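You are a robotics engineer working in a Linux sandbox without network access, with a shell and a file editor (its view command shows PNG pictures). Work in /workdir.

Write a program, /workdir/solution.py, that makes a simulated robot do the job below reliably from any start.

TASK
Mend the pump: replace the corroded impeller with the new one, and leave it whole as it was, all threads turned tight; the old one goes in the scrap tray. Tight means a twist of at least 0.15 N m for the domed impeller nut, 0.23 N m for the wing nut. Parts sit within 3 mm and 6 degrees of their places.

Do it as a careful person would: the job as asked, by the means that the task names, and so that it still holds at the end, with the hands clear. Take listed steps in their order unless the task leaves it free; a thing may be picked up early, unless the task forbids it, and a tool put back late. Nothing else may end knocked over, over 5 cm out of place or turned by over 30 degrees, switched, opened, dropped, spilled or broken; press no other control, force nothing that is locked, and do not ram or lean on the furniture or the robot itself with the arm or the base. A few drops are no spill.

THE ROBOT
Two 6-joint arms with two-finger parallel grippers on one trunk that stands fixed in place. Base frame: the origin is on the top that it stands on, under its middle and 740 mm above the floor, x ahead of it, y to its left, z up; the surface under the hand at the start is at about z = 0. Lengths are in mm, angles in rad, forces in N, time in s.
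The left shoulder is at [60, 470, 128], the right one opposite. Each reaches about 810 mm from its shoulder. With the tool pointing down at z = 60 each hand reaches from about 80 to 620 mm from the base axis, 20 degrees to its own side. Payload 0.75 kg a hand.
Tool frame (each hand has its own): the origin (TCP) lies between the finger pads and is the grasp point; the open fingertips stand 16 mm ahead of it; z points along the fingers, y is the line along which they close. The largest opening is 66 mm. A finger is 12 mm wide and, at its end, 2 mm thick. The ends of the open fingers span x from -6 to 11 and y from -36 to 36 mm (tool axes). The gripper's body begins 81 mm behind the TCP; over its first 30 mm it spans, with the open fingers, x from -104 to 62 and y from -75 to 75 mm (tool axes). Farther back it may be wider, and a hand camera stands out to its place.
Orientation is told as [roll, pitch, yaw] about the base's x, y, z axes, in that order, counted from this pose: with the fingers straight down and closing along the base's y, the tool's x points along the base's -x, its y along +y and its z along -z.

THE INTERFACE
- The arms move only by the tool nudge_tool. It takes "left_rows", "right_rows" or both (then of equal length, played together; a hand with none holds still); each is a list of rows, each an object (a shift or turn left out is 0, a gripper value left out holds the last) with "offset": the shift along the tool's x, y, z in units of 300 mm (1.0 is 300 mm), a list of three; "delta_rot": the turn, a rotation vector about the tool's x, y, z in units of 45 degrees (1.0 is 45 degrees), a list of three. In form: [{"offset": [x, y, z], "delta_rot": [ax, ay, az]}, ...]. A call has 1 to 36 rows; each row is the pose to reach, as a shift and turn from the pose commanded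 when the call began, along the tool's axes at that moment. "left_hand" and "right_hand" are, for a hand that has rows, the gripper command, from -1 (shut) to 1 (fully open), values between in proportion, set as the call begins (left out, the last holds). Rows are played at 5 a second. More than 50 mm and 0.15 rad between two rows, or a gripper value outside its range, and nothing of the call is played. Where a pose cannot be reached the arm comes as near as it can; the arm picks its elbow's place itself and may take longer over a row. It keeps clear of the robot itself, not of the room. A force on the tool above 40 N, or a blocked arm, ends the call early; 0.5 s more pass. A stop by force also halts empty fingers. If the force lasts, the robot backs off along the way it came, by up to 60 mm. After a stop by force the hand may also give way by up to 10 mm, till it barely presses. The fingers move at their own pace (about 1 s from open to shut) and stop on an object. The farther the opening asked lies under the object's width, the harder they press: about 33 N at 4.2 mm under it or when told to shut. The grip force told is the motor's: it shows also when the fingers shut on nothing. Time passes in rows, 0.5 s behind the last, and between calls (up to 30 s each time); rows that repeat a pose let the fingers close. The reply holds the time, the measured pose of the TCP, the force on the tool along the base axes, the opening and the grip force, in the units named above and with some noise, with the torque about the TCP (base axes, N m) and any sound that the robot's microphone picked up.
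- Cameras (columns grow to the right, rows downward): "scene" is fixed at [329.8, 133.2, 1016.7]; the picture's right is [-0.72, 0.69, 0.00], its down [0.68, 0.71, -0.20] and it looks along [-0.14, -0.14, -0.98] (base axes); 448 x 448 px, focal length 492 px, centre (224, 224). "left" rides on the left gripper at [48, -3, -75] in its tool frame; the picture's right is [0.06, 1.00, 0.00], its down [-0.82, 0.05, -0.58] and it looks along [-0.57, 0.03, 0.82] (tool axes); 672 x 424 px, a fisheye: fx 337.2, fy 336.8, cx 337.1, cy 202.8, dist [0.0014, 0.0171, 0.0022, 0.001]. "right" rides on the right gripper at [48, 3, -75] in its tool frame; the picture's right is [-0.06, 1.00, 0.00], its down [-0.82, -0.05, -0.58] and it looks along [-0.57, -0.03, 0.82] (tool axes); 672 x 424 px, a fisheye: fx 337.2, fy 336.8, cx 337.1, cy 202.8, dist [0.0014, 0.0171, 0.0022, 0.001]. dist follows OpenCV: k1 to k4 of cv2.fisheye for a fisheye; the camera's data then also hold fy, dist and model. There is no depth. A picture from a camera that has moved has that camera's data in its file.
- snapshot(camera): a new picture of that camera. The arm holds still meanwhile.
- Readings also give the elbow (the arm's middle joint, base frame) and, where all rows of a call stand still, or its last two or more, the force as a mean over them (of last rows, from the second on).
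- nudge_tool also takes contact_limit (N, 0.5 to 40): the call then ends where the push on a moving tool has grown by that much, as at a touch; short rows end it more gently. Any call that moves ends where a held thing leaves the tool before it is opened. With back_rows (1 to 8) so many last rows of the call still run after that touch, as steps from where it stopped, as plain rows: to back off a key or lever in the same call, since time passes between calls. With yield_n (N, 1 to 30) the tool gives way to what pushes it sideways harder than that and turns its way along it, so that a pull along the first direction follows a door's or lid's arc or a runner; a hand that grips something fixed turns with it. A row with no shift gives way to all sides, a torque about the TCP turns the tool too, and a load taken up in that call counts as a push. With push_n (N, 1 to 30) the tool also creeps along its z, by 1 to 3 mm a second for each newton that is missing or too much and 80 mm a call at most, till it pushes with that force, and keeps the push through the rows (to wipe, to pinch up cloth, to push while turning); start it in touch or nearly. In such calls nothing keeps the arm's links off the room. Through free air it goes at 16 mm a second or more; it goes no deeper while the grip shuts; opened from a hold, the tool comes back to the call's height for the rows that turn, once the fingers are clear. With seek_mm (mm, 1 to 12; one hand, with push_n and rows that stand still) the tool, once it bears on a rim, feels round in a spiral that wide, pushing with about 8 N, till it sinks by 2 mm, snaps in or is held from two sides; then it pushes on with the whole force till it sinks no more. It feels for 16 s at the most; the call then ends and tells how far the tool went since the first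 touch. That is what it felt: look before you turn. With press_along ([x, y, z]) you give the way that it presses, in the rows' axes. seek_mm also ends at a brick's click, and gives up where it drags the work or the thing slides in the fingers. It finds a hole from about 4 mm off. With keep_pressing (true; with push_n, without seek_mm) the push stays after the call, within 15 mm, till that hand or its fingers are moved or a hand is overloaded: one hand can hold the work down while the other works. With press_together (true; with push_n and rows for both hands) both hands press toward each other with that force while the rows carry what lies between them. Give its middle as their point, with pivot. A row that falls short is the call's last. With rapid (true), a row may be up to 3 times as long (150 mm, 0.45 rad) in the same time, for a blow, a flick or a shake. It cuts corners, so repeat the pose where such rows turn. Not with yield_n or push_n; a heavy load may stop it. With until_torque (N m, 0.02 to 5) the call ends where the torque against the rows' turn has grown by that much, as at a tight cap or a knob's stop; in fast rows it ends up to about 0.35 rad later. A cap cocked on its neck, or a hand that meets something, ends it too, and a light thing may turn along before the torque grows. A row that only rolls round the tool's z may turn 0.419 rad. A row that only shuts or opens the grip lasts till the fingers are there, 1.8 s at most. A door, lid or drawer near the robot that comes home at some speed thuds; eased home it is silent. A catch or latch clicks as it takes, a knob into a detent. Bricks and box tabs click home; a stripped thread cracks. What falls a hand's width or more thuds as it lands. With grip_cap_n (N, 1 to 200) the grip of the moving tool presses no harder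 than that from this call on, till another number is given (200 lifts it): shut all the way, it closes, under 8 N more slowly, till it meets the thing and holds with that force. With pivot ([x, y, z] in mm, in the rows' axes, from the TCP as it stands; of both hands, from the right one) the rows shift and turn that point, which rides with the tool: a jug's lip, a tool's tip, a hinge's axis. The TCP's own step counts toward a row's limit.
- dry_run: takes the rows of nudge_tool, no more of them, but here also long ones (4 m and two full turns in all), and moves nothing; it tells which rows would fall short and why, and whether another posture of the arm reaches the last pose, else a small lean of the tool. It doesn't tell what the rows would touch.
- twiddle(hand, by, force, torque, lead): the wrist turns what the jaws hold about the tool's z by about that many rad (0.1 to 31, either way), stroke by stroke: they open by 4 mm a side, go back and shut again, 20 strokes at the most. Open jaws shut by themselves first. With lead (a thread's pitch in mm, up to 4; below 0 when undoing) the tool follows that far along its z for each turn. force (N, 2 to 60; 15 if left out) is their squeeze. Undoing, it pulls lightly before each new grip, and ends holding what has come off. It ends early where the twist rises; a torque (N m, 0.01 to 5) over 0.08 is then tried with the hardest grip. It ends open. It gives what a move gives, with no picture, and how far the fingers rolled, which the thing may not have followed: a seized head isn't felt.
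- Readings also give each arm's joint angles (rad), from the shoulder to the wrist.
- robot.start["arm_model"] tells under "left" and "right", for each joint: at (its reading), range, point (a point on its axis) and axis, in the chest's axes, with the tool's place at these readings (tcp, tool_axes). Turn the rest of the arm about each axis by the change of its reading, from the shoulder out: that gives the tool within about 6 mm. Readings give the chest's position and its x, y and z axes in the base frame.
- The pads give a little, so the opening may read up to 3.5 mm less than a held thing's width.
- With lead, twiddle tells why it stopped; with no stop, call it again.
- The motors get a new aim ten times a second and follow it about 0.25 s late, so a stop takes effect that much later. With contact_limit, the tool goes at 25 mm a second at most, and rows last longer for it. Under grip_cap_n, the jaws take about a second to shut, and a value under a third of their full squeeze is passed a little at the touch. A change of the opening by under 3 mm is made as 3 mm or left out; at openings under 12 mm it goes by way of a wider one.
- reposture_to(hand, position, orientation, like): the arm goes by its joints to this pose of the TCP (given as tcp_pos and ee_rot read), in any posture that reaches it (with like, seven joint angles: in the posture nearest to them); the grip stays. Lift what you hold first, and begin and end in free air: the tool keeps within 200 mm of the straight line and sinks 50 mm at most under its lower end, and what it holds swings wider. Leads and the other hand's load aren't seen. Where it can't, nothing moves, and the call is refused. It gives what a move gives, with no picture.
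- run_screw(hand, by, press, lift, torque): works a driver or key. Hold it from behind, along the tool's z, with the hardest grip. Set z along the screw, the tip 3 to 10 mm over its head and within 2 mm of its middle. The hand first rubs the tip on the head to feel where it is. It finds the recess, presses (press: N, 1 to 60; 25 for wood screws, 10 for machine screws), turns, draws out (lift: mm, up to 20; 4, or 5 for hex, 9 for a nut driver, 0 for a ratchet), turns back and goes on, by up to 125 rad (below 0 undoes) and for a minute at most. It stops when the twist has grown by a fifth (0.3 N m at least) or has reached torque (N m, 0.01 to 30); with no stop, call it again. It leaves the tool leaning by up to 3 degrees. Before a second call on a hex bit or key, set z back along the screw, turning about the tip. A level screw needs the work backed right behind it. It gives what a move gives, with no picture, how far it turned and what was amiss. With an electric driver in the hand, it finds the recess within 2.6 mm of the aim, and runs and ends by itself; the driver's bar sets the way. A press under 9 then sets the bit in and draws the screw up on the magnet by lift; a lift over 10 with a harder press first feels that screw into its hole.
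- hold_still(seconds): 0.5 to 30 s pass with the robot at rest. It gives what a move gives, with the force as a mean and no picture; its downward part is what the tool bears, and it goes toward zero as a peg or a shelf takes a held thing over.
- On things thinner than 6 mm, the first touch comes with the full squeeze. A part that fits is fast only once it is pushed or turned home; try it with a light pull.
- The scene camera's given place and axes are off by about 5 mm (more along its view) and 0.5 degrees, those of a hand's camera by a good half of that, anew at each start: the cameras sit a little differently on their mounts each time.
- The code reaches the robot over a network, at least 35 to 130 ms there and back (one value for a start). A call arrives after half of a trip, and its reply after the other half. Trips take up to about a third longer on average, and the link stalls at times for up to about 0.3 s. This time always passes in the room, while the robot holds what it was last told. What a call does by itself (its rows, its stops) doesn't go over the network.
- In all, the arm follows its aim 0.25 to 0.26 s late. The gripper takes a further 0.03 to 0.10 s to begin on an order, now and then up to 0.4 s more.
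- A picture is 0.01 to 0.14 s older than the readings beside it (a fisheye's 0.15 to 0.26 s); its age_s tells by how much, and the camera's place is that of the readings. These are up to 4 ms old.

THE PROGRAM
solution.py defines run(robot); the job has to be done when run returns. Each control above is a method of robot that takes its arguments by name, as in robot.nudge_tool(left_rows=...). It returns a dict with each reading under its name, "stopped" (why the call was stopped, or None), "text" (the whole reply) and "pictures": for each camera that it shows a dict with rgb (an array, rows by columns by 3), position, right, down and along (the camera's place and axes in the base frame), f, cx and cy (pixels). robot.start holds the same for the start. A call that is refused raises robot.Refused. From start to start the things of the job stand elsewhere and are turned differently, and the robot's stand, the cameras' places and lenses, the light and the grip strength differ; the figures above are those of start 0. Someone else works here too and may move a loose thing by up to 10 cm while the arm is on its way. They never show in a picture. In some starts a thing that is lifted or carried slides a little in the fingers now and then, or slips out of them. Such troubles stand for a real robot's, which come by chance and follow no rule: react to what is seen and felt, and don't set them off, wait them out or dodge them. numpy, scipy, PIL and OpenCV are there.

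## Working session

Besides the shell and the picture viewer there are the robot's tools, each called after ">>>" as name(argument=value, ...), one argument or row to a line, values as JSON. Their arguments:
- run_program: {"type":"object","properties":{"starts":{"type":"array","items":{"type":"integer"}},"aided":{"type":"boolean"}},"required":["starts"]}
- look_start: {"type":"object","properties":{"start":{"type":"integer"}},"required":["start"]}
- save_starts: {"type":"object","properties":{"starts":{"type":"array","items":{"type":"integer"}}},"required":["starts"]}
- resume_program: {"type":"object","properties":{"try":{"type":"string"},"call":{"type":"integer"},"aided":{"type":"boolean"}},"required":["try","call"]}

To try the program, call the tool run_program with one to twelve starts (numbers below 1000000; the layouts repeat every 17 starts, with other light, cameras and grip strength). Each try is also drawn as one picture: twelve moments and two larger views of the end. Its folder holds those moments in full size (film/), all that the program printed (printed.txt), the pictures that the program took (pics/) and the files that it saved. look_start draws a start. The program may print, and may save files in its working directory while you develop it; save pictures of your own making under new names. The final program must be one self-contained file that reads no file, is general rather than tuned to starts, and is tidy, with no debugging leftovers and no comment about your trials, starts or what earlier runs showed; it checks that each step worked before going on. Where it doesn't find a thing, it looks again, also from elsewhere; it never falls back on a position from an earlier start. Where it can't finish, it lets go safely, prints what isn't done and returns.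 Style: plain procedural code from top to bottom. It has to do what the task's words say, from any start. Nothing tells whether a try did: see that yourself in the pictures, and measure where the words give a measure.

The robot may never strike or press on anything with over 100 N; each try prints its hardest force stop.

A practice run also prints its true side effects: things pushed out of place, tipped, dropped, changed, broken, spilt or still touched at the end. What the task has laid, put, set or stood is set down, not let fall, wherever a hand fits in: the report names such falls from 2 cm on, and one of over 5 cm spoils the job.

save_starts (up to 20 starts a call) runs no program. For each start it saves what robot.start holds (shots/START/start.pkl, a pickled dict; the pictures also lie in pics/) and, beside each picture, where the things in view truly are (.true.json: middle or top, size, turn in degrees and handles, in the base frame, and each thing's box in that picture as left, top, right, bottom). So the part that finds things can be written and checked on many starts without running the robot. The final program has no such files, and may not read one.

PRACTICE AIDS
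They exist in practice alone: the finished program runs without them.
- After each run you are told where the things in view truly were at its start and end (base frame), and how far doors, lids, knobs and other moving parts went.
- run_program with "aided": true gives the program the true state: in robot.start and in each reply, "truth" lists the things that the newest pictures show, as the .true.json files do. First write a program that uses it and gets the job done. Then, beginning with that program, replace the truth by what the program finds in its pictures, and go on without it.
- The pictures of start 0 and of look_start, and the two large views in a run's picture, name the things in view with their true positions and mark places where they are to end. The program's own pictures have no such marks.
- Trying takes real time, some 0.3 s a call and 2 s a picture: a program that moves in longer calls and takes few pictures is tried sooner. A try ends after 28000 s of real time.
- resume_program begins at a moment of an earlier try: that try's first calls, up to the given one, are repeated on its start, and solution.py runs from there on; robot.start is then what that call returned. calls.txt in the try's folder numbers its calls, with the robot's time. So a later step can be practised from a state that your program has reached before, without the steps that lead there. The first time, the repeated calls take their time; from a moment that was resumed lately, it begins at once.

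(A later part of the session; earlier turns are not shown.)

```bash
cd /workdir; sed -n 1,420p dev/main.py
```

```text
BORE = shape([KEYWAY, KEYWAY, arc(O, 6.7, 20.3, 24, 0.46, 2 * PI - 0.46)], middle=(0, 0, 20))
TRAY = shape([loop(corners(-75, 75, -65, 65), z, 18) for z in (0, 32)] + [loop(corners(-72, 72, -62, 62), z, 18) for z in (4, 32)],
             [prism(corners(*c), 0, 32) for c in ((-75, 75, -65, -62), (-75, 75, 62, 65), (-75, -72, -65, 65), (72, 75, -65, 65))]
             + [prism(corners(-75, 75, -65, 65), -3, 4)], middle=(0, 0, 16))
MARK = np.array([(x, y, 29.8) for x in (-1, 0, 1) for y in (-40, -37, -34)])
PITCH = 1.25
THREAD = 12 * PI
STUD_TOP = 138.0
PAD = 13.5


def bulk(*posts):
    """Points on the flanks and tops of upright posts (x, y, radius, height), to keep clear of."""
    rings = []
    for x, y, r, top in posts:
        rings += [((x, y), r, z) for z in np.linspace(0, top, int(top / 15) + 2)] + [((x, y), s, top) for s in np.arange(r, 0, -12)]
    return np.vstack([arc(c, r, z, int(r / 1.6) + 4)[:, :3] for c, r, z in rings])


MOTOR_BULK = np.vstack([bulk((0, 0, 48, 97), (0, -48, 22, 73), *[(0.8 * x, 0.8 * y, 30, 13) for x, y in BOLTS]), lozenge(96)[::3, :3]]
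                       + [line((x, 0, 96), (x, 0, STUD_TOP + 3), 8)[:, :3] for x in (-STUD - 4, 0, STUD + 4)])


def list_things():
    """What is known of each thing. It is pinched `pinch` above its foot, `ahead` along the tool's x; `period` is the turn after which it looks alike."""
    def thing(name, seat=None, mounted=True, **kind):
        return SimpleNamespace(name=name, seat=seat, mounted=mounted, T=None, hand=None, held=None, lost=False, left=0.0, **kind)
    any_way = np.arange(24) * PI / 12
    wing = dict(shape=WING_NUT, colour='brass', area=330, bulk=bulk((0, 0, 17, 22)), room=42, period=PI, threaded=True,
                pinch=5.5, ahead=0.0, width=15.7, opening=41, yaws=(0, PI), tilts=(0,))
    impeller = dict(shape=IMPELLER, area=2200, bulk=bulk((0, 0, 28, 10), (0, 0, 11, 20)), room=48, period=PI / 3, threaded=False,
                    pinch=17.0, ahead=3.0, width=22.3, opening=42, yaws=any_way, tilts=(0, -0.2, 0.2, -0.36, 0.36))
    S.wings = [thing('wing nut', (x, 0, 127), **wing) for x, _ in STUDS]
    S.casing = thing('casing', (0, 0, 96), shape=CASING, colour='blue', area=8000, room=82, period=PI, threaded=False,
                     bulk=bulk((0, 0, 44, 29), (0, 0, 18, 57), (0, 55, 12, 25), *[(*c, 12, 31) for c in STUDS]),
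                     pinch=37.5, ahead=2.5, width=35.3, opening=55, yaws=(-PI / 2, PI / 2, 0, PI), tilts=(0, -0.2, 0.2))
    S.dome = thing('domed nut', (0, 0, 127), shape=DOMED_NUT, colour='grey', area=380, bulk=bulk((0, 0, 10, 19)), room=42, period=0.1,
                   threaded=True, pinch=6.3, ahead=0.0, width=18.6, opening=35, yaws=any_way, tilts=(0,))
    S.old = thing('corroded impeller', (0, 0, 107), colour='green', **impeller)
    S.new = thing('new impeller', (0, 0, 107), False, colour='brass', **impeller)
    S.tray = thing('scrap tray', None, False, shape=TRAY, colour='red', area=17000, room=110, period=PI,
                   bulk=np.vstack([TRAY.edges[:, :3], bulk((0, 0, 50, 4))]))
    S.things = [*S.wings, S.casing, S.dome, S.old, S.new, S.tray]
    S.clutter, S.wood, S.main = np.zeros((0, 3)), {}, None


def load(hand):
    return next((part for part in S.things if part.hand == hand), None)


def seat(part, above=0.0):
    return pump_pose() @ frame(np.add(part.seat, [0, 0, above]))


def where(part):
    """A thing's pose: in a hand, on the pump (a nut has `left` radians to go to its seat) or where it was last seen."""
    if part.hand:
        return tool(part.hand) @ part.held
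    return seat(part, np.clip(part.left, 0, THREAD) * PITCH / (2 * PI)) if part.mounted else part.T


def pump_shape():
    """The pump as it now stands."""
    pieces = [(MOTOR, frame())]
    if S.casing.mounted:
        pieces += [(CASING, frame(S.casing.seat))] + [(WING_HUB, inv(pump_pose()) @ where(nut)) for nut in S.wings if nut.mounted]
    else:
        pieces += [(FLANGE, frame())] + [(SHAFT, frame())] * (not S.old.mounted and not S.new.mounted)
    return joined(*pieces)


# ---------------------------------------------------------------- seeing

def look_up(pic, image, P):
    """The image's values where the picture shows the points P, and which of them it shows."""
    C = apply(inv(pic.pose), P)
    uv = project(pic, C)
    shown = in_picture(pic, uv) & (C[:, 2] > 0) & ~hidden(C, np.zeros(3), pic.blocks)
    u, v = np.where(shown[:, None], uv, 0).round().astype(int).T
    return image[v, u], shown


def grid(x0, x1, y0, y1, step=10):
    x, y = np.mgrid[x0:x1:step, y0:y1:step]
    return np.dstack([x, y, 0 * x]).astype(float)


def tints(pic):
    """Red over green, green over blue, and brightness, as logarithms."""
    if pic.tints is None:
        red, green, blue = cv2.split(np.log(cv2.GaussianBlur(pic.rgb.astype(np.float32), (0, 0), 1.2) + 6))
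        pic.tints = np.dstack([red - green, green - blue, green])
    return pic.tints


def learn_wood(pics):
    """The bench's tint in each camera, from which all colours are counted."""
    for camera in {pic.hand for pic in pics}:
        samples = [look_up(pic, tints(pic), grid(40, 280, -380, 380).reshape(-1, 3)) for pic in pics if pic.hand == camera]
        S.wood[camera] = np.median(np.vstack([values[shown] for values, shown in samples]), 0)


def coloured(pic, colour):
    red, yellow, light = cv2.split(tints(pic) - S.wood[pic.hand])
    masks = {'blue': red + yellow < -0.6, 'red': red > 0.35, 'brass': (yellow > 0.22) & (red < 0.35) | (pic.rgb[..., 0] > 250),
             'green': (red < -0.16) & (yellow > -0.2), 'grey': (red + yellow < -0.14) & (red + yellow > -0.6)}
    return (masks[colour] if colour in masks else ~np.any([*masks.values(), light < -1.4], 0)).astype(np.uint8)


def blobs(pic, colour, area, z):
    """Where patches of this colour and of about this area lie, if they are at the height z."""
    mask = coloured(pic, colour)
    v, u = np.mgrid[0:mask.shape[0]:4, 0:mask.shape[1]:4]
    fingers = hidden(300 * sight(pic, np.c_[u.ravel(), v.ravel()] + 1.5), np.zeros(3), pic.blocks).reshape(u.shape)
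    mask = mask * cv2.resize(np.uint8(~fingers), mask.shape[::-1], interpolation=cv2.INTER_NEAREST)
    _, _, stats, middles = cv2.connectedComponentsWithStats(cv2.morphologyEx(mask, cv2.MORPH_CLOSE, np.ones((3, 3))))
    P = on_level(pic, middles, z)
    size = stats[:, 4] * (norm(P - pic.pose[:3, 3], axis=1) / pic.f[0]) ** 2 / area
    return P[(size > 0.35) & (size < 2.2) & (stats[:, 4] > 40) & (np.abs(P[:, 0] - 150) < 400) & (np.abs(P[:, 1]) < 560)]


def fit_near(pic, thing, poses, reach, spread, tries=4):
    """The best fit of a shape near any of these poses, with its own pose in the base frame."""
    fit = search(pic, [inv(pic.pose) @ T for T in poses], thing, reach, spread, tries)
    fit.pose = pic.pose @ fit.T
    return fit


def levelled(T, thing):
    return upright(apply(T, thing.middle) - thing.middle, heading(T))


def see_pump(pic):
    """Fit the pump in a hand's picture and learn from it how that arm and the pump stand to each other."""
    own, blocks = 14 * HANDS.index(pic.hand), pic.blocks
    S.P[own:own + 8, own:own + 8] += 6e-4 ** 2 * np.eye(8)
    thing, slack = pump_shape(), np.array([0.5, 0.5, 0.4, 0.003, 0.003, 0.003])
    expect = lambda x: inv(camera_pose(pic, x)) @ pump_pose(x)
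    T, H = foresee(expect, thing.middle)
    spread = H @ S.P @ H.T + np.diag(np.square(2 * slack))
    doubt = np.sqrt(np.diag(spread))
    reach = int(np.clip(3 * doubt[:3].max() * pic.f[0] / norm(apply(T, thing.middle)), 12, 70))
    turns = (0,) if doubt[5] < 0.015 else doubt[5] * np.array([-1.8, -0.6, 0.6, 1.8])
    fit = search(pic, [T @ twist(np.array([0, 0, 0, 0, 0, a]), thing.middle) for a in turns], thing, reach, spread, 2 * len(turns))
    miss = untwist(inv(T) @ fit.T, thing.middle)
    if fit.score < 0.45 or fit.count < 60 or miss @ np.linalg.solve(spread, miss) > 40:
        return False
    learn(expect, fit, thing.middle, slack)
    place_camera(pic)
    pic.blocks = blocks
    return True


def marked_side(pics, T):
    """The casing's pose T or its half turn, whichever has the yellow mark in the right place."""
    yellow = []
    for pose in (T, swung(T, PI)):
        samples = [look_up(pic, tints(pic)[..., 1], apply(pose, MARK)) for pic in pics]
        yellow.append(max([values[shown].mean() for values, shown in samples if shown.any()], default=0.3))
    return T if yellow[0] >= yellow[1] else swung(T, PI)


def keyed_side(pic, T):
    """Of the six poses in which the impeller's vanes look alike, the one that puts the keyway where the picture has it."""
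    poses = [T @ upright([0, 0, 0], k * PI / 3) for k in range(6)]
    return max(poses, key=lambda pose: refine(pic, inv(pic.pose) @ pose, BORE, [0.2] * 3 + [0.005] * 3, (1, 1)).score)


def find_pump(pics):
    fits = [(fit_near(pic, pump_shape(), [upright([*p[:2], 0], a) for a in np.arange(0, PI, 0.2)], 30, [10, 10, 10, 0.05, 0.05, 0.1]), pic)
            for pic in pics for p in blobs(pic, 'blue', 10000, 105)]
    fits.sort(key=lambda f: -f[0].score * min(f[0].count, 250))
    if not fits or fits[0][0].score < 0.5:
        return False
    S.x[28:31] = *apply(fits[0][0].pose, [0, 0, 110])[:2], heading(fits[0][0].pose)
    seen = [pic for _, pic in fits if see_pump(pic)]
    for pic in pics:
        place_camera(pic)
    S.x[30] = heading(marked_side(seen, seat(S.casing)))
    return {pic.hand for pic in seen} == set(HANDS)


def find(thing, pics):
    """Find a thing on the bench by its colour and outline."""
    others = [(where(other)[:2, 3], 0.45 * other.room) for other in S.things
              if other not in (thing, S.tray) and not other.lost and not other.hand and where(other) is not None]
    fits = [fit_near(pic, thing.shape, [upright([*p[:2], 0], a) for a in np.arange(0, thing.period, 0.22)],
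                     int(0.3 * thing.room), [8, 8, 4, 0.02, 0.02, 0.12])
            for pic in pics for p in blobs(pic, thing.colour, thing.area, thing.shape.middle[2])
            if all(norm(p[:2] - c) > r for c, r in others)]
    fit = max(fits, key=lambda f: f.score * min(f.count, 120), default=None)
    if fit and fit.score > 0.42:
        thing.T = at_height(levelled(fit.pose, thing.shape), 0)
        return True
    return False


def see_on_bench(pic, thing, wide=False):
    """Fit a thing near where it is thought to stand."""
    turns = np.arange(0, thing.period, 0.18) if wide else (0,)
    fit = fit_near(pic, thing.shape, [swung(thing.T, a) for a in turns], 40 if wide else 24, [4, 4, 2.5, 0.012, 0.012, 0.1])
    if fit.score < 0.45:
        return False
    thing.T = levelled(fit.pose, thing.shape)
    if wide and thing is S.new:
        thing.T = levelled(keyed_side(pic, fit.pose), thing.shape)
    if wide and thing is S.casing:
        thing.T = raised(marked_side([pic], thing.T), 0)
    return True


def look(hand):
    """A picture from a hand, which also shows anew how its load sits in the fingers."""
    pic, part = snapshot(hand), load(hand)
    if part:
        pinch = np.array([part.ahead, 0, PAD])
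        fit = fit_near(pic, part.shape, [pic.tool @ part.held], 14, [2, 2, 2, 0.02, 0.02, 0.04], 2)
        slid = fit_near(pic, part.shape, [pic.tool @ twist(np.array([0, 0, dz, 0, a, 0]), pinch) @ part.held
                                          for dz in (0, 4) for a in (-0.3, -0.12, 0, 0.12, 0.3)], 36, [4, 4, 4, 0.1, 0.1, 0.1])
        fit = slid if slid.score > fit.score + 0.04 else fit
        if fit.score > 0.35:
            part.held = inv(pic.tool) @ fit.pose
        pic.blocks += moved_solids(inv(pic.mount) @ part.held, part.shape.solids)
    return pic


# ---------------------------------------------------------------- room to move

def shoulder(hand):
    return apply(S.chest, S.arms[hand].points[1])


def bearing(hand, p):
    d = p[:2] - shoulder(hand)[:2]
    return np.arctan2(d[1], d[0])


def stretch(hand, T):
    """How much of the arm's length a pose of the tool takes."""
    arm = S.arms[hand]
    length = norm(arm.points[2] - arm.points[1]) + norm(arm.points[4] - arm.points[2])
    return norm(apply(T @ inv(arm.tool), arm.points[4]) - shoulder(hand)) / length


def robot_bulk():
    """The trunk's foot and leaning mast, and the feet of the arms."""
    mast = [arc((-15 - 0.322 * (z - 137), 0), 22, z, 12)[:, :3] for z in range(137, 480, 15)]
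    feet = [(*shoulder(hand)[:2], r, top) for hand in HANDS for r, top in ((105, 30), (60, 170))]
    return np.vstack([bulk((0, 0, 45, 110), (-5, 0, 30, 140), *feet), *mast])


def map_bench(pics):
    """Note what else stands on the bench: where no picture shows it bare. The wider a thing's foot, the taller it is taken to be."""
    cells = grid(-300, 560, -520, 521)
    taken = np.ones(cells.shape[:2], bool)
    for pic in pics:
        bare, shown = look_up(pic, cv2.erode(coloured(pic, 'bare'), np.ones((5, 5))), cells.reshape(-1, 3))
        taken &= ~(shown & (bare > 0)).reshape(taken.shape)
    S.clutter = np.zeros((0, 3))
    taken &= cKDTree(obstacles()[:, :2]).query(cells[..., :2])[0] > 22
    taken = cv2.morphologyEx(np.uint8(taken), cv2.MORPH_OPEN, np.ones((3, 3)))
    cells[..., 2] = np.minimum(15 + 19 * cv2.distanceTransform(taken, cv2.DIST_L2, 3), 270)
    S.clutter = cells[taken > 0]


def obstacles(*leave_out, pump=True):
    placed = [apply(where(thing), thing.bulk) for thing in S.things
              if thing not in leave_out and not thing.hand and not thing.lost and (pump or not thing.mounted)]
    return np.vstack([S.robot_bulk, S.clutter, *placed] + ([apply(pump_pose(), MOTOR_BULK)] if pump else []))


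def distances(T, opening, points):
    """How far each point is from the hand at the pose T, taken as boxes (x from, to; y either way; z from, to)."""
    side = opening / 2
    boxes = np.array([[-9, 12, side + 10, -3, 16], [-17, 18, side + 20, -28, -3], [-24, 21, side + 31, -78, -28], [-30, 32, 76, -100, -78],
                      [-118, -30, 28, -140, -88], [32, 64, 10, -100, -70], [-35, 35, 35, -230, -100]])
    x0, x1, y1, z0, z1 = boxes.T[..., None]
    x, y, z = apply(inv(T), points[norm(points[:, :2] - T[:2, 3], axis=1) < 200]).T
    return np.sqrt((x - np.clip(x, x0, x1)) ** 2 + (y - np.clip(y, -y1, y1)) ** 2 + (z - np.clip(z, z0, z1)) ** 2).min(0)


def clearance(T, opening, points):
    return distances(T, opening, points).min(initial=30)


def tall_clutter():
    """The cells of clutter that may belong to something tall."""
    tall = S.clutter[S.clutter[:, 2] > 90, :2]
    return S.clutter[cKDTree(tall).query(S.clutter[:, :2])[0] < 60] if len(tall) else S.clutter[:0]


def level(part=None):
    """The height at which the TCP passes over the pump with this part."""
    return (168 if S.casing.mounted else 160) + PAD + (part.pinch if part else 5)


def unease(hand, T, part, points, walls):
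    """How badly a pose suits a hand that comes down to it with this part; infinite where it cannot be taken."""
    reach = max(stretch(hand, T), stretch(hand, at_height(T, level(part))))
    wound = abs(wrap(heading(T) - bearing(hand, T[:3, 3])))
    if reach > 0.975 or wound > 2.75:
        return np.inf
    room = min(clearance(raised(T, dz), part.opening, points) for dz in (0, 30))
    crowding = np.count_nonzero(distances(T, part.opening, walls * [1, 1, 0] + [0, 0, T[2, 3] + 95]) < 15)
    return np.inf if room < 4 else 0.003 * (30 - room) ** 2 + 0.05 * crowding + 20 * max(reach - 0.88, 0) + 0.1 * wound


def home(hand):
    return downward(shoulder(hand) * [1, 0.85, 0] + [250, 0, 320])


def within_reach(hand, T):
    start = home(hand)
    q = solve_arm(hand, start, S.arms[hand].at)
    return q is not None and route(hand, T, 60, start, q) is not None


def travel(hand, goal, opening=None):
    """Go up, across and down to the goal, clear of everything; the other hand makes way first."""
    other = HANDS[1 - HANDS.index(hand)]
    if S.main and norm(tool(other)[:3, 3] - home(other)[:3, 3]) > 40 and norm(goal[:3, 3] - home(hand)[:3, 3]) > 1:
        travel(other, home(other))
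    start, part = tool(hand), load(hand)
    options = {} if opening is None or part else {'opening': opening}
    miss = gap(start, goal)
    if norm(miss[:2]) < 20 and norm(miss[3:]) < 0.2:
        return move(hand, goal, 15, **options)
    points = obstacles(pump=False) if S.main else S.robot_bulk
    for more, outward in ((0, None), (0, 40), (35, None), (35, 80), (70, None)):
        up, over = (at_height(T, max(T[2, 3], level(part) + more)) for T in (start, goal))
        half = frame((up[:3, 3] + over[:3, 3]) / 2 + [outward or 0, 0, 0], up[:3, :3])
        path, at = [S.arms[hand].q], start
        for stop in [up] + [half] * bool(outward) + [over, goal]:
            leg = route(hand, stop, 35, at, path[-1])
            if leg is None or stop is not up and stop is not goal and any(
                    clearance(true_pose(hand, q, S.x)[0], 66, points) < 5 for q in leg[::2]):
                break
            path, at = path + (leg + leg[-1:]) * bool(norm(gap(at, stop)) > 1e-6), stop
        else:
            return play(hand, path[1:] + path[-1:], **options)
    raise Mishap(f'the {hand} hand finds no clear way to {goal[:3, 3].round()}')


def free_spot(part, hands):
    """A piece of bare bench near the pump, in reach of these hands, with room for the part and for the gripper."""
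    points = obstacles(part)
    if S.casing.mounted and part is not S.casing:
        points = np.vstack([points, bulk((*free_spot(S.casing, hands)[:2], 70, 30))])
    ground = np.vstack([arc(pump_pose()[:2, 3], 200, 0, 16)[:, :2], *[shoulder(hand)[:2] for hand in HANDS], apply(S.tray.T, TRAY.edges[:, :3])[:, :2]])
    cells = grid(-100, 450, -450, 451).reshape(-1, 3)
    edges = ConvexHull(ground).equations
    cells = cells[(cells[:, :2] @ edges[:, :2].T + edges[:, 2]).max(1) < 25 - 0.6 * part.room]
    spare = cKDTree(points[:, :2]).query(cells[:, :2])[0] - part.room
    head_room = cKDTree(np.vstack([points[points[:, 2] > 80], tall_clutter()])[:, :2]).query(cells[:, :2])[0]
    reach = np.array([norm(cells[:, :2] - shoulder(hand)[:2], axis=1) for hand in hands])
    cost = (norm(cells - pump_pose()[:3, 3], axis=1) / 100 + np.maximum(25 - spare, 0) / 15 + np.maximum(130 - head_room, 0) / 20
            + np.maximum(reach.max(0) - 450, 0) / 30 + np.maximum(230 - reach.min(0), 0) / 30)
    cost[(spare < 0) | (head_room < 60) | (reach.max(0) > 525)] = np.inf
    if not np.isfinite(cost).any():
        raise Failed(f'there is no room to set the {part.name} down')
    return cells[cost.argmin()]


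# ---------------------------------------------------------------- looking for things

def look_round(hand, p, z, back=0.0):
    """Pictures four ways round from above the point p, as far as the hand can get there."""
    yaws = bearing(hand, np.array(p)) + np.array([-0.75, -0.25, 0.25, 0.75]) * PI
    if wrap(heading(tool(hand)) - bearing(hand, tool(hand)[:3, 3])) > 0:
        yaws = yaws[::-1]
    for yaw in yaws:
        try:
            travel(hand, downward([*p[:2], z], yaw) @ frame([back, 0, 0]), 66)
        except Mishap:
            continue
        yield look(hand)


def views(p):
    """Pictures of the bench round the point p from ever more places."""
    hands = sorted(HANDS, key=lambda hand: norm(shoulder(hand)[:2] - p[:2]))
    yield from look_round(hands[0], p, 225, 30)
    for hand in hands:
        yield from look_round(hand, shoulder(hand) * [1, 0.5, 0] + [90, 0, 0], 320)
    yield snapshot('scene')


def inspect(part):
    """Look at a part on the bench from close above, to see exactly how it stands."""
    points, walls = obstacles(part), tall_clutter()
    poses = [(hand, downward([*part.T[:2, 3], part.pinch + 62], yaw)) for hand in HANDS for yaw in np.arange(12) * PI / 6]
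    costs = [unease(hand, T, part, points, walls) + stretch(hand, T) for hand, T in poses]
    hand, T = poses[np.argmin(costs)]
    travel(hand, T if np.isfinite(min(costs)) else at_height(T, level()), part.opening)
    return see_on_bench(look(hand), part, wide=True)


def back_on_pump(pic, part):
    """Whether a part that was let go has come to rest on its stud or shaft."""
    heights = (0, 7.7) if part.threaded else (0,)
    turns = np.arange(0, part.period, 0.25) if part.threaded else (0,)
    fit = fit_near(pic, part.shape, [swung(seat(part, z), a) for z in heights for a in turns], 8, [1, 1, 3, 0.02, 0.02, 0.1])
    off = apply(inv(seat(part)) @ fit.pose, [0, 0, 0])
    if fit.score < 0.5 or norm(off[:2]) > 2.5 or off[2] > heights[-1] + 2.5 or pic.hand is None:
        return False
    part.mounted, part.left = True, max(off[2], 0) * 2 * PI / PITCH * part.threaded
    return True


def hunt(thing):
    """Find a thing that is not where it was thought to be."""
    thing.lost = True
    p = pump_pose()[:3, 3] if thing.T is None else thing.T[:3, 3]
    over_seat = thing.seat is not None and norm(seat(thing)[:2, 3] - p[:2]) < 15
    for pic in views(p):
        if over_seat and back_on_pump(pic, thing) or find(thing, [pic]) and (thing is S.tray or inspect(thing)):
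            thing.lost = False
            return
    raise Failed(f'the {thing.name} is nowhere to be seen')
```

```bash
cd /workdir; sed -n 420,864p dev/main.py
```

```text
def survey():
    """Calibrate the cameras, find the pump, the tray and the new impeller, and map the bench."""
    S.robot_bulk = robot_bulk()
    calibrated = {hand: calibrate_mount(picture(S.now['pictures'][hand], hand)) for hand in HANDS}
    for hand in HANDS:
        travel(hand, home(hand))
    pics = [snapshot('scene')]
    for place in ([90, 0, 0], [190, 0, 0]):
        for hand in HANDS:
            for pic in look_round(hand, shoulder(hand) * [1, 0.5, 0] + place, 320):
                calibrated[hand] = calibrated[hand] or calibrate_mount(pic)
                place_camera(pic)
                pics.append(pic)
            travel(hand, home(hand))
        learn_wood(pics)
        if all(calibrated.values()) and find_pump(pics[1:]):
            break
    else:
        raise Failed('the pump was not found')
    S.main = min(HANDS, key=lambda hand: norm(shoulder(hand) - pump_pose()[:3, 3]))
    for thing in (S.tray, S.new):
        thing.lost = not find(thing, pics)
    map_bench(pics)
    if S.tray.lost:
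        hunt(S.tray)
    if S.new.lost or not inspect(S.new):
        hunt(S.new)


# ---------------------------------------------------------------- picking and placing

def grasp(part, yaw, tilt):
    """The tool's pose in the frame of a part that it holds."""
    return frame([0, 0, part.pinch], rot([0, 0, yaw]) @ DOWN @ rot([0, tilt, 0])) @ frame([-part.ahead, 0, -PAD])


def turned_any_way(p):
    return [upright(p, yaw) for yaw in np.arange(12) * PI / 6]


def surroundings(part, T):
    """What the hand has to keep clear of when the part is at T."""
    return obstacles(part, pump=T[2, 3] < 60)


def plan(part, targets, hands):
    """The hand and the hold that best suit the part both where it is and at one of the targets; None if there is none."""
    source, walls = where(part), tall_clutter()
    here, there = surroundings(part, source), surroundings(part, targets[0])
    options = []
    for hand in hands:
        for tilt in part.tilts:
            for rank, yaw in enumerate(part.yaws):
                hold = grasp(part, yaw, tilt)
                cost = unease(hand, source @ hold, part, here, walls) + 2 * abs(tilt) + 0.5 * (part is S.casing) * (rank > 1)
                if np.isfinite(cost):
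                    extra, k = min((unease(hand, T @ hold, part, there, walls), k) for k, T in enumerate(targets))
                    options.append((cost + extra, hand, hold, targets[k]))
    for cost, hand, hold, target in sorted(options, key=lambda option: option[0])[:20]:
        if np.isfinite(cost) and all(within_reach(hand, T @ hold) and within_reach(hand, at_height(T @ hold, level(part))) for T in (source, target)):
            return hand, hold
    return None


def shut_on(part, hand):
    width = relax(hand, 5, opening=0)[hand + '_width']
    if abs(width - part.width) > 2.5:
        raise Mishap(f'the fingers closed to {width} mm instead of {part.width}')


def take_over(part, hand, T):
    """Note that the hand now carries the part, which stands at T."""
    part.hand, part.held, part.mounted = hand, inv(tool(hand)) @ T, False
    weigh_anew(hand, part)
    look(hand)


def weigh_anew(hand, part):
    """A load changes how far the arm droops and sags."""
    change = 0.008 if part is S.casing else 0.003
    S.arms[hand].doubt[1:5, 0, 0] += change ** 2
    own = 14 * HANDS.index(hand) + 6
    S.P[own:own + 2, own:own + 2] += (change / 4) ** 2 * np.eye(2)


def take(part, hand, hold):
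    """Pick a part up from the bench or pull it off the pump."""
    for above in (34 if part.mounted else 55, 14):
        travel(hand, raised(where(part) @ hold, above), part.opening)
        pic = look(hand)
        if part.mounted:
            see_pump(pic)
        elif not see_on_bench(pic, part):
            part.lost = True
            raise Mishap('it is not where it was')
    T, on_pump = where(part), part.mounted
    move(hand, T @ hold, 6)
    trim(hand, T @ hold, 0.7)
    shut_on(part, hand)
    take_over(part, hand, T)
    goal = raised(tool(hand), 50 if part is S.casing else 36)
    move(hand, goal, 4 if on_pump else 12, free=not on_pump)
    if tool(hand)[2, 3] < goal[2, 3] - 12:
        raise Mishap('it does not come away')


def press(hand, step):
    """Lower the hand in short steps, so that it never presses hard, until it goes no farther."""
    start = tool(hand)
    for _ in range(12):
        z = tool(hand)[2, 3]
        move(hand, at_height(start, z - step), 2.5, free=False)
        if tool(hand)[2, 3] > z - 0.3 * step:
            return


def release(part):
    """Let go of a part that stands on something, and draw back."""
    hand = part.hand
    relax(hand, 2)
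    part.T, part.hand = levelled(where(part), part.shape), None
    relax(hand, 4, opening=part.opening)
    weigh_anew(hand, part)
    move(hand, raised(tool(hand), 32), 10)


def best_target(part, targets):
    """Of these poses for a held part, the one that suits its hand best; None if none does."""
    points, walls = surroundings(part, targets[0]), tall_clutter()
    poses = [T @ inv(part.held) for T in targets]
    costs = [unease(part.hand, T, part, points, walls) + 0.1 * abs(wrap(heading(T) - heading(tool(part.hand)))) for T in poses]
    return next((targets[k] for k in np.argsort(costs) if np.isfinite(costs[k]) and within_reach(part.hand, poses[k])), None)


def hover(part, T, above):
    travel(part.hand, raised(T, above) @ inv(part.held))
    return look(part.hand)


def set_down(part, T):
    """Stand the held part at T, by touch, and see that it stands there."""
    hand = part.hand
    hover(part, T, 14)
    move(hand, raised(T, 4) @ inv(part.held), 6)
    press(hand, 4.5)
    if where(part)[2, 3] > T[2, 3] + 6:
        raise Mishap('something is in the way')
    release(part)
    if not see_on_bench(look(hand), part):
        part.lost = True
        raise Mishap('it does not stand where it was put')


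def put_aside(part, hands):
    """Set the held part down on a free piece of bench that these hands can reach."""
    T = best_target(part, turned_any_way(free_spot(part, hands)))
    if T is None:
        raise Failed(f'the {part.name} cannot be set down')
    pic = hover(part, T, 70)
    patch = apply(T, bulk((0, 0, part.room - 12, 0)))
    bare, shown = look_up(pic, coloured(pic, 'bare'), patch)
    if np.count_nonzero(shown & (bare == 0)) > 0.3 * np.count_nonzero(shown) + 8:
        S.clutter = np.vstack([S.clutter, patch[shown & (bare == 0)] + [0, 0, 40]])
        raise Mishap('its place on the bench is taken')
    set_down(part, T)


def fetch(part, targets, hands=HANDS):
    """Get the part into a hand that can bring it to one of the targets, by way of the bench if need be; gives that target."""
    for _ in range(4):
        if part.hand:
            skew = part.threaded and lean(part.held @ frame(R=DOWN)) > 0.07
            target = best_target(part, targets) if part.hand in hands and not (skew and targets[0][2, 3] > 60) else None
            if target is not None:
                return target
            put_aside(part, {part.hand, S.main})
        if part.lost:
            hunt(part)
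        if part.mounted and part.threaded:
            unscrew(part)
            continue
        way = plan(part, targets, hands) or plan(part, turned_any_way(free_spot(part, HANDS)), HANDS)
        if way is None:
            raise Failed(f'no hand can get at the {part.name}')
        take(part, *way)
    raise Failed(f'the {part.name} cannot be brought to its place')


def line_up(part, goal, z):
    """Bring the held part over its seat, its foot at the height z; goal(z) gives the tool's pose by what is known so far."""
    hand = part.hand
    for above in (12, 3):
        travel(hand, goal(z + above))
        if not see_pump(look(hand)) and above < 10:
            raise Mishap('the pump cannot be made out')
    move(hand, goal(z), 4)
    trim(hand, goal(z), 0.4)


# ---------------------------------------------------------------- threads

def nut_pose(part, yaw, ahead=0.0):
    return downward(apply(where(part), [0, 0, part.pinch + PAD]), yaw) @ frame([-ahead, 0, 0])


def see_wings(pic, part):
    fit = fit_near(pic, part.shape, [swung(where(part), a) for a in np.arange(0, PI, 0.18)], 12, [1.5, 1.5, 2, 0.015, 0.015, 0.1])
    if fit.score < 0.35:
        raise Mishap('its wings cannot be made out')
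    return heading(fit.pose)


def sweep(part, wings=None):
    """The lower yaw of a half turn over a nut that the wrist can make, as near along its wings as may be."""
    hand, points = S.main, obstacles(pump=False)
    ways = [(yaw, 0) for yaw in np.arange(24) * PI / 12] if wings is None else [
        (wings + k * PI + off, off) for k in (0, 1) for off in np.arange(-4, 5) * 0.06]
    options = []
    for low, off in ways:
        wound = abs(wrap(S.arms[hand].q[5] - spin(hand) * (low + PI / 2 - heading(tool(hand)))))
        room = min(clearance(downward(apply(seat(part), [0, 0, 19]), low + a), part.opening, points) for a in np.linspace(0, PI, 7))
        options.append((100 * (wound + PI / 2 > 2.95) + 0.01 * (30 - room) ** 2 + 3 * abs(off) + 0.3 * wound, low))
    return min(options)[1]


def regrip(part, low, angle, ahead=0.0):
    """Open, roll to this angle of the sweep, centre the hand on the nut if it has strayed, and shut."""
    hand = S.main
    roll(hand, wrap(heading(tool(hand)) - low - PI / 2) + PI / 2 - angle, wait=3, opening=part.opening)
    goal = nut_pose(part, low + angle, ahead)
    if norm(gap(tool(hand) @ TIP, goal @ TIP)[:3]) > 1.5:
        trim(hand, goal, 0.7)
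    shut_on(part, hand)


def stroke(part, angle, step=0.39, about=0.0):
    """Turn the gripped nut along its thread; gives the twist felt at the end."""
    reply = roll(S.main, angle, PITCH, step, about=about)
    if reply[S.main + '_width'] < 10:
        raise Mishap('the fingers slid off it')
    part.left -= angle
    return reply[S.main + '_torque'][2] * np.sign(angle)


def comes_away(hand):
    """Pull lightly: whether the gripped nut follows."""
    start = tool(hand)
    move(hand, raised(start, 3), 3, free=False)
    if tool(hand)[2, 3] > start[2, 3] + 1.6:
        return True
    relax(hand)
    return False


def unscrew(part):
    """Take a nut off its thread; it ends in the hand."""
    hand, winged = S.main, part is not S.dome
    travel(hand, raised(nut_pose(part, bearing(hand, seat(part)[:3, 3]) + 0.6), 45), part.opening)
    pic = look(hand)
    see_pump(pic)
    low = sweep(part, see_wings(pic, part) if winged else None)
    travel(hand, raised(nut_pose(part, low), 28))
    if not see_pump(look(hand)):
        raise Mishap('the pump cannot be made out')
    move(hand, nut_pose(part, low), 7)
    trim(hand, nut_pose(part, low), 0.6)
    if winged:
        shut_on(part, hand)
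        stroke(part, -1.2, 0.12)
        angle = wrap(see_wings(look(hand), part) - low - 1, PI) + 1
        regrip(part, low, np.clip(angle, 0, 1.5))
        stroke(part, np.clip(angle, 0, 1.5) - PI)
        part.left -= 1.2 - angle
    else:
        for tries in range(10):
            regrip(part, low, 0, 2.5)
            if stroke(part, -0.5, 0.15, 2.5) < 0.14 and tries:
                break
            part.left -= 0.3
    while part.left < THREAD + 8 * PI:
        regrip(part, low, 0)
        stroke(part, -PI)
        if part.left > THREAD - 1 and comes_away(hand):
            move(hand, raised(tool(hand), 10), 3, free=False)
            return take_over(part, hand, tool(hand) @ inv(grasp(part, 0, 0)))
    raise Failed(f'the {part.name} does not come off')


def run_down(part, low, step, rise):
    """Turn a nut in, in these steps near its seat, until the twist has risen by so much; gives the twist of the free thread."""
    idle, angle = [], 0.0
    while part.left > -3 * PI:
        if angle < 0.05:
            angle = PI
            regrip(part, low, angle)
        turn = min(angle, max(part.left - 0.8, step))
        twist_felt = stroke(part, turn, 0.39 if turn > step else step)
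        angle -= turn
        if len(idle) > 2 and twist_felt > np.median(idle) + rise:
            if part.left > 2 * PI:
                raise Mishap('it binds before its seat')
            return np.median(idle)
        if turn > step:
            idle.append(twist_felt)
    raise Mishap('it does not come to bear')


def tighten_dome(part, low, idle):
    """The round nut slips in the fingers, so it gets their full twist in short strokes, each from a new grip."""
    firm = 0
    for tries in range(10):
        regrip(part, low, 1.0, 2.5)
        firm += stroke(part, 0.5, 0.15, 2.5) > idle + 0.18
        if firm >= 3 and tries >= 3:
            break
    if not firm:
        print('The domed nut slips in the fingers and may not be tight enough.')


# ---------------------------------------------------------------- the job

def lay_aside(part):
    fetch(part, turned_any_way(free_spot(part, [S.main])), [S.main])
    put_aside(part, [S.main])


def scrap(part):
    if S.tray.lost:
        hunt(S.tray)
    T = fetch(part, turned_any_way(apply(S.tray.T, [0, 0, 4])))
    if not see_on_bench(hover(part, T, 110), S.tray):
        S.tray.lost = True
        raise Mishap('the tray is not where it was')
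    set_down(part, upright(apply(S.tray.T, [0, 0, 4]), heading(T)))


def push_on(part):
    """Slide the impeller over its key, or the casing over its studs, down to the seat."""
    fetch(part, [seat(part)])
    hand = part.hand
    for x, y, turn in ((0, 0, 0), (0, 0, 0), (0.7, 0, 0.06), (-0.7, 0, -0.06), (0, 0.7, -0.12), (0, -0.7, 0.12)):
        offset = upright([x, y, 0], turn if part is S.new else 0.1 * turn)
        goal = lambda z: at_height(seat(part), z) @ offset @ inv(part.held)
        line_up(part, goal, STUD_TOP + 4)
        if part is S.new:
            move(hand, goal(129), 4)
            trim(hand, goal(129), 0.4)
        press(hand, 7)
        look(hand)
        if where(part)[2, 3] < part.seat[2] + 2.5:
            break
        move(hand, at_height(tool(hand), goal(STUD_TOP + 10)[2, 3]), 4, free=False)
    else:
        put_aside(part, {hand, S.main})
        part.lost = True
        raise Mishap('it does not go down to its seat')
    release(part)
    if not back_on_pump(look(hand), part):
        part.lost = True
        raise Mishap('it does not sit on its seat')


def screw_on(part):
    """Start a nut on its thread, run it down and tighten it."""
    hand = S.main
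    fetch(part, turned_any_way(seat(part)[:3, 3]), [hand])
    low = sweep(part)
    for x, y in ((0, 0), (0, 0), (0.8, 0), (-0.8, 0), (0, 0.8), (0, -0.8)):
        goal = lambda z: downward([*seat(part)[:2, 3], z], low + PI) @ frame([x, y, 0] - part.held[:3, 3])
        line_up(part, goal, STUD_TOP + 3)
        press(hand, 5)
        if where(part)[2, 3] < STUD_TOP - 1.5:
            roll(hand, PI, PITCH, 0.2)
            relax(hand)
            if not comes_away(hand):
                break
        move(hand, raised(tool(hand), 14), 4, free=False)
    else:
        put_aside(part, [hand])
        raise Mishap('it does not catch the thread')
    part.hand, part.mounted, part.left = None, True, THREAD - PI
    if part is S.dome:
        tighten_dome(part, low, run_down(part, low, 0.4, 0.12))
    else:
        run_down(part, low, 0.12, 0.36)
    part.left = 0.0
    relax(hand, 4, opening=part.opening)
    move(hand, raised(tool(hand), 32), 10)
    if not back_on_pump(look(hand), part) or part.left > 3 * PI:
        raise Mishap('it does not sit on its seat')
    part.left = 0.0


def back_off():
    """After a mishap: open the empty hands and rise clear."""
    for hand in HANDS:
        if tool(hand)[2, 3] < level(load(hand)) - 5:
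            if not load(hand):
                relax(hand, 4, opening=max(41, S.now[hand + '_width'] + 12))
            move(hand, raised(tool(hand), min(50, level(load(hand)) - tool(hand)[2, 3])), 6, free=False)


def persist(step, *arguments):
    """Do a step, over again after each mishap."""
    for tries in range(8):
        try:
            if tries:
                back_off()
            return step(*arguments)
        except Mishap as mishap:
            print(f'Mishap: {mishap}.')
    raise Failed('it went wrong too often')


def clear_away():
    """Set down whatever is still held and take both hands out of the way."""
    for hand in HANDS:
        if load(hand):
            put_aside(load(hand), [hand])
    back_off()
    for hand in HANDS:
        travel(hand, home(hand))


def run(robot):
    wake(robot)
    list_things()
    steps = [('find the pump, the new impeller and the scrap tray', survey)]
    steps += [(f'take the {part.name} off', lay_aside, part) for part in (*S.wings, S.casing, S.dome)]
    steps += [('put the corroded impeller in the scrap tray', scrap, S.old), ('fit the new impeller', push_on, S.new),
              ('screw the domed nut on', screw_on, S.dome), ('put the casing back', push_on, S.casing)]
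    steps += [('screw a wing nut on', screw_on, nut) for nut in S.wings] + [('take the hands clear', clear_away)]
    try:
        while steps:
            persist(*steps[0][1:])
            steps.pop(0)
        print('The pump is mended.')
    except (Failed, robot.Refused) as trouble:
        print(f'Stopped: {trouble}. Not done: ' + '; '.join(step[0] for step in steps[:-1]) + '.')
        try:
            persist(clear_away)
        except (Failed, robot.Refused):
            print('The hands could not be taken clear.')
```

```bash
cd /workdir; cat dev/dbg.py; cat dev/o2.py; cat dev/s5.py; cat dev/mont.py
```

```text
# ---------------------------------------------------------------- debugging (never in the final program)
import pickle, copy
np.set_printoptions(precision=2, suppress=True, linewidth=170)
LOG = []
_print = print
_log = open('log.txt', 'a', buffering=1)
def print(*a, **k): _print(*a, **k, file=_log)
_snapshot = snapshot
def snapshot(camera):
    pic = _snapshot(camera)
    rec = {k: v for k, v in vars(pic).items() if k not in ('tones', 'grain', 'rgb')}
    rec['jpg'] = cv2.imencode('.png', pic.rgb)[1]
    rec['x'] = S.x.copy(); rec['t'] = S.now['t']; rec['tag'] = getattr(S, 'tag', '')
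    pic.n = len(LOG)
    if not LOG: pickle.dump((S.arms, S.chest), open('arms.pkl', 'wb'))
    LOG.append(1); pickle.dump(rec, open('pics.pkl', 'ab'))
    return pic
def show(h, tag=''):
    r = S.now; T = tool(h)
    print(f"{S.robot.n}[{tag}] t {r['t']} p {T[:3,3]} tilt {np.degrees(T[:2,2])} yaw {np.degrees(heading(T)):.1f} q6 {S.arms[h].q[5]:.2f} F {r[h+'_wrist_force']} T {r[h+'_torque']} w {r[h+'_width']} g {r[h+'_gripper_force']} {(r['stopped'] or '')[:70]}")
def extra(reply):
    known = ('t:', 'left_', 'right_', 'chest', 'left joints', 'right joints')
    print('   >>', ' | '.join(l for l in reply['text'].split('\n') if not l.startswith(known)))
def truth(name=None, cam='scene'):
    r = S.robot.snapshot(camera=cam)
    return [(t['name'], t.get('centre'), t['yaw'], t.get('tilt')) for t in r.get('truth', []) if name is None or name in t['name']]
def overlay(pic, fit, name):
    im = cv2.resize(np.ascontiguousarray(pic.rgb[:, :, ::-1]), None, fx=2, fy=2, interpolation=cv2.INTER_CUBIC)
    if fit.count:
        for u, v in project(pic, apply(fit.T, fit.edges[:, :3])): cv2.circle(im, (int(round(2 * u + .5)), int(round(2 * v + .5))), 0, (0, 255, 0), -1)
    cv2.imwrite(f'ov_{getattr(pic, "n", 0):03d}_{name}.jpg', im, [1, 92])
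class Counted:
    """Counts calls and saves the program's state before each, so that a run can be resumed anywhere."""
    def __init__(self, robot, n=0):
        self.robot, self.n, self.start, self.Refused = robot, n, robot.start, robot.Refused
    def __getattr__(self, name):
        def f(**a):
            if name != 'dry_run':
                pickle.dump((self.n, {k: v for k, v in vars(S).items() if k not in ('robot', 'now', 'pics')}), open('states.pkl', 'ab'))
            r = getattr(self.robot, name)(**a); self.n += 1
            if name == 'snapshot': self.pic = self.n
            pickle.dump((self.n, name, a, {k: v for k, v in r.items() if k != 'pictures'}), open('replies.pkl', 'ab'))
            return r
        return f
def load_state(robot, run, n):
    f = open(f'/workdir/runs/{run}/states.pkl', 'rb')
    while True:
        try: k, st = pickle.load(f)
        except EOFError: break
        if k >= n: break
    vars(S).update(st); S.robot = Counted(robot, n); S.now = dict(robot.start)
_wake = wake
def wake(robot):
    _wake(Counted(robot))
def see_pump(pic, thing, wide=False):
    expect = lambda x: inv(camera_pose(pic, x)) @ pump_pose(x)
    T, H = foresee(expect, thing.middle)
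    slack = np.array([0.5, 0.5, 0.4, 0.003, 0.003, 0.003])
    spread = H @ S.P @ H.T + np.diag(np.square(2 * slack))
    if wide:
        fit = search(pic, [T @ twist(np.array([0, 0, dz, 0, 0, a]), thing.middle) for dz in (-7, 7) for a in (-.09, -.03, .03, .09)], thing, 60, [8, 8, 8, .05, .05, .05], 6)
    else:
        fit = search(pic, [T], thing, 10, spread, 2)
    print('pump fit', round(fit.score, 2), fit.count, untwist(inv(T) @ fit.T, thing.middle) * [1, 1, 1, 57, 57, 57])
    overlay(pic, fit, 'pump')
    if fit.score > .45:
        learn(expect, fit, thing.middle, slack); place_camera(pic)
    return pic.pose @ fit.T
_play = play
def play(hand, path, **options):
    arm = S.arms[hand]; q0 = arm.q
    r = _play(hand, path, **options)
    if getattr(S, 'verbose', 0):
        print('   play', len(path), 'asked', ((path[-1] - q0) * 1e3).round(1), 'miss', ((arm.q - path[-1]) * 1e3).round(1), 'fr', (arm.lead[:, 1] * 1e3).round(1), 'mm', (forward(hand, arm.q)[0][:3, 3] - forward(hand, path[-1])[0][:3, 3]).round(1))
    return r
"""Offline helpers on the whole program."""
import sys, pickle, glob, time
sys.path.insert(0, '/workdir/dev')
import prog
from prog import *
np.set_printoptions(precision=2, suppress=True, linewidth=170)
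def unpickle(f):
    f, out = open(f, 'rb'), []
    while True:
        try: out.append(pickle.load(f))
        except (EOFError, pickle.UnpicklingError): return out
def rundir(run): return sorted(glob.glob(f'/workdir/runs/{run}'))[0]
def pictures(run):
    out = []
    for r in unpickle(rundir(run) + '/pics.pkl'):
        p = SimpleNamespace(**r); p.rgb = cv2.imdecode(r['jpg'], 1); p.grain = p.tints = None
        p.tones = cv2.GaussianBlur(16 * np.sqrt(p.rgb.astype(np.float32) + 4), (0, 0), 0.7)
        p.name = f'{run}:{len(out)}'; out.append(p)
    return out
def old_survey(k):
    run = f'023_start{k}' if k < 12 else f'024_start{k}'
    st = unpickle(rundir(run) + '/states.pkl')[-1][1]; vars(S).update(st)
    truth = {t['name']: t for n, name, a, r in unpickle(rundir(run) + '/replies.pkl') for t in r.get('truth', [])}
    return pictures(run), truth
def crop(pic, T, thing=None, half=22, size=300, mid=(0, 0, 0), gain=1, text=''):
    c = apply(T, mid); uv = project(pic, c)[0]; k = size / (2 * half * pic.f[0] / norm(c))
    A = np.array([[k, 0, size / 2 - k * uv[0]], [0, k, size / 2 - k * uv[1]]])
    im = cv2.warpAffine(np.ascontiguousarray(np.clip(pic.rgb[:, :, ::-1] * float(gain), 0, 255).astype(np.uint8)), A, (size, size), flags=cv2.INTER_CUBIC)
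    if thing is not None:
        M = in_view(pic, T, thing)
        if len(M):
            for u, v in project(pic, apply(T, M[:, :3])) @ A[:, :2].T + A[:, 2]: cv2.circle(im, (int(round(u)), int(round(v))), 0, (0, 255, 0), -1)
    cv2.putText(im, pic.name + ' ' + text, (2, 12), 0, .4, (255, 255, 255)); return im
def sheet(ims, cols, name='/tmp/m.png'):
    ims = list(ims) + [np.zeros_like(ims[0])] * (-len(ims) % cols)
    cv2.imwrite(name, np.vstack([np.hstack(ims[i:i + cols]) for i in range(0, len(ims), cols)]))
def draw_map(marks=(), text=''):
    im = np.full((350, 420, 3), 255, np.uint8); px = lambda p: (int(210 - p[1] * .4), int(230 - p[0] * .4))
    for p in obstacles(): cv2.circle(im, px(p), 1, (int(200 - min(p[2], 200)), 160, int(min(p[2], 255))), -1)
    for p, r in marks: cv2.circle(im, px(p), int(r * .4), (255, 0, 0), 1)
    cv2.putText(im, text, (2, 12), 0, .5, (0, 0, 0)); return im
from o2 import *
ims = []
for k in map(int, sys.argv[1:]):
    pics, truth = old_survey(k); list_things(); S.robot_bulk = robot_bulk(); t0 = time.time()
    pics = pics[-1:] + pics[:-1]; learn_wood(pics); ok = find_pump(pics[1:])
    S.main = min(HANDS, key=lambda hand: norm(shoulder(hand) - pump_pose()[:3, 3]))
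    t = truth['domed impeller nut']; msg = f"{k} pump {ok} {(S.x[28:30] - t['centre'][:2]).round()} {np.degrees(wrap(S.x[30] - np.radians(t['yaw']))):.1f}"
    for th in (S.tray, S.new):
        th.lost = not find(th, pics); t = truth[th.name]
        msg += f" | {th.name} " + ('LOST' if th.lost else f"{(th.T[:2, 3] - t['centre'][:2]).round()} {np.degrees(wrap(heading(th.T) - np.radians(t['yaw']), th.period)):.0f}")
    map_bench(pics); msg += f' {time.time() - t0:.1f}s'; t0 = time.time()
    S.new.T = upright([*S.new.T[:2, 3]] + [0], np.radians(truth['new impeller']['yaw']))
    marks = []
    for part in (*S.wings, S.casing, S.dome):
        p = free_spot(part, [S.main])
        if part is S.casing: w = plan(part, turned_any_way(p), [S.main]); msg += f' casing {w and round(np.degrees(heading(w[1])))}'
        part.T, part.mounted = upright(p), False; marks.append((p, part.room))
    for part, T in ((S.old, turned_any_way(apply(S.tray.T, [0, 0, 4]))), (S.new, [seat(S.new)])):
        w = plan(part, T, HANDS); msg += f" {part.name[:3]} {w and (w[0], round(lean(w[1] @ frame(R=DOWN)), 2))}"
        if part is S.old: part.mounted, part.T = False, T[0]
    print(msg, f'{time.time() - t0:.1f}s', flush=True); ims.append(draw_map(marks, f'{k} {S.main}'))
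sheet(ims, 3 if len(ims) < 10 else 5, f'/tmp/m{sys.argv[1]}.png')
import sys, numpy as np
from PIL import Image, ImageDraw
# usage: mont.py out cols scale files...
out, cols, sc = sys.argv[1], int(sys.argv[2]), float(sys.argv[3])
ims=[]
for f in sys.argv[4:]:
    crop=None
    if '@' in f:
        f,c=f.split('@'); crop=tuple(map(int,c.split(',')))
    im=Image.open(f).convert('RGB')
    if crop: im=im.crop(crop)
    im=im.resize((int(im.width*sc),int(im.height*sc)),Image.LANCZOS if sc<1 else Image.BICUBIC)
    ImageDraw.Draw(im).text((3,3),'/'.join(f.split('/')[-3:]).replace('pics/',''),fill=(0,255,0))
    ims.append(im)
w=max(i.width for i in ims);h=max(i.height for i in ims)
rows=(len(ims)+cols-1)//cols
M=Image.new('RGB',(w*cols,h*rows))
for k,i in enumerate(ims): M.paste(i,((k%cols)*w,(k//cols)*h))
M.save(out)
```

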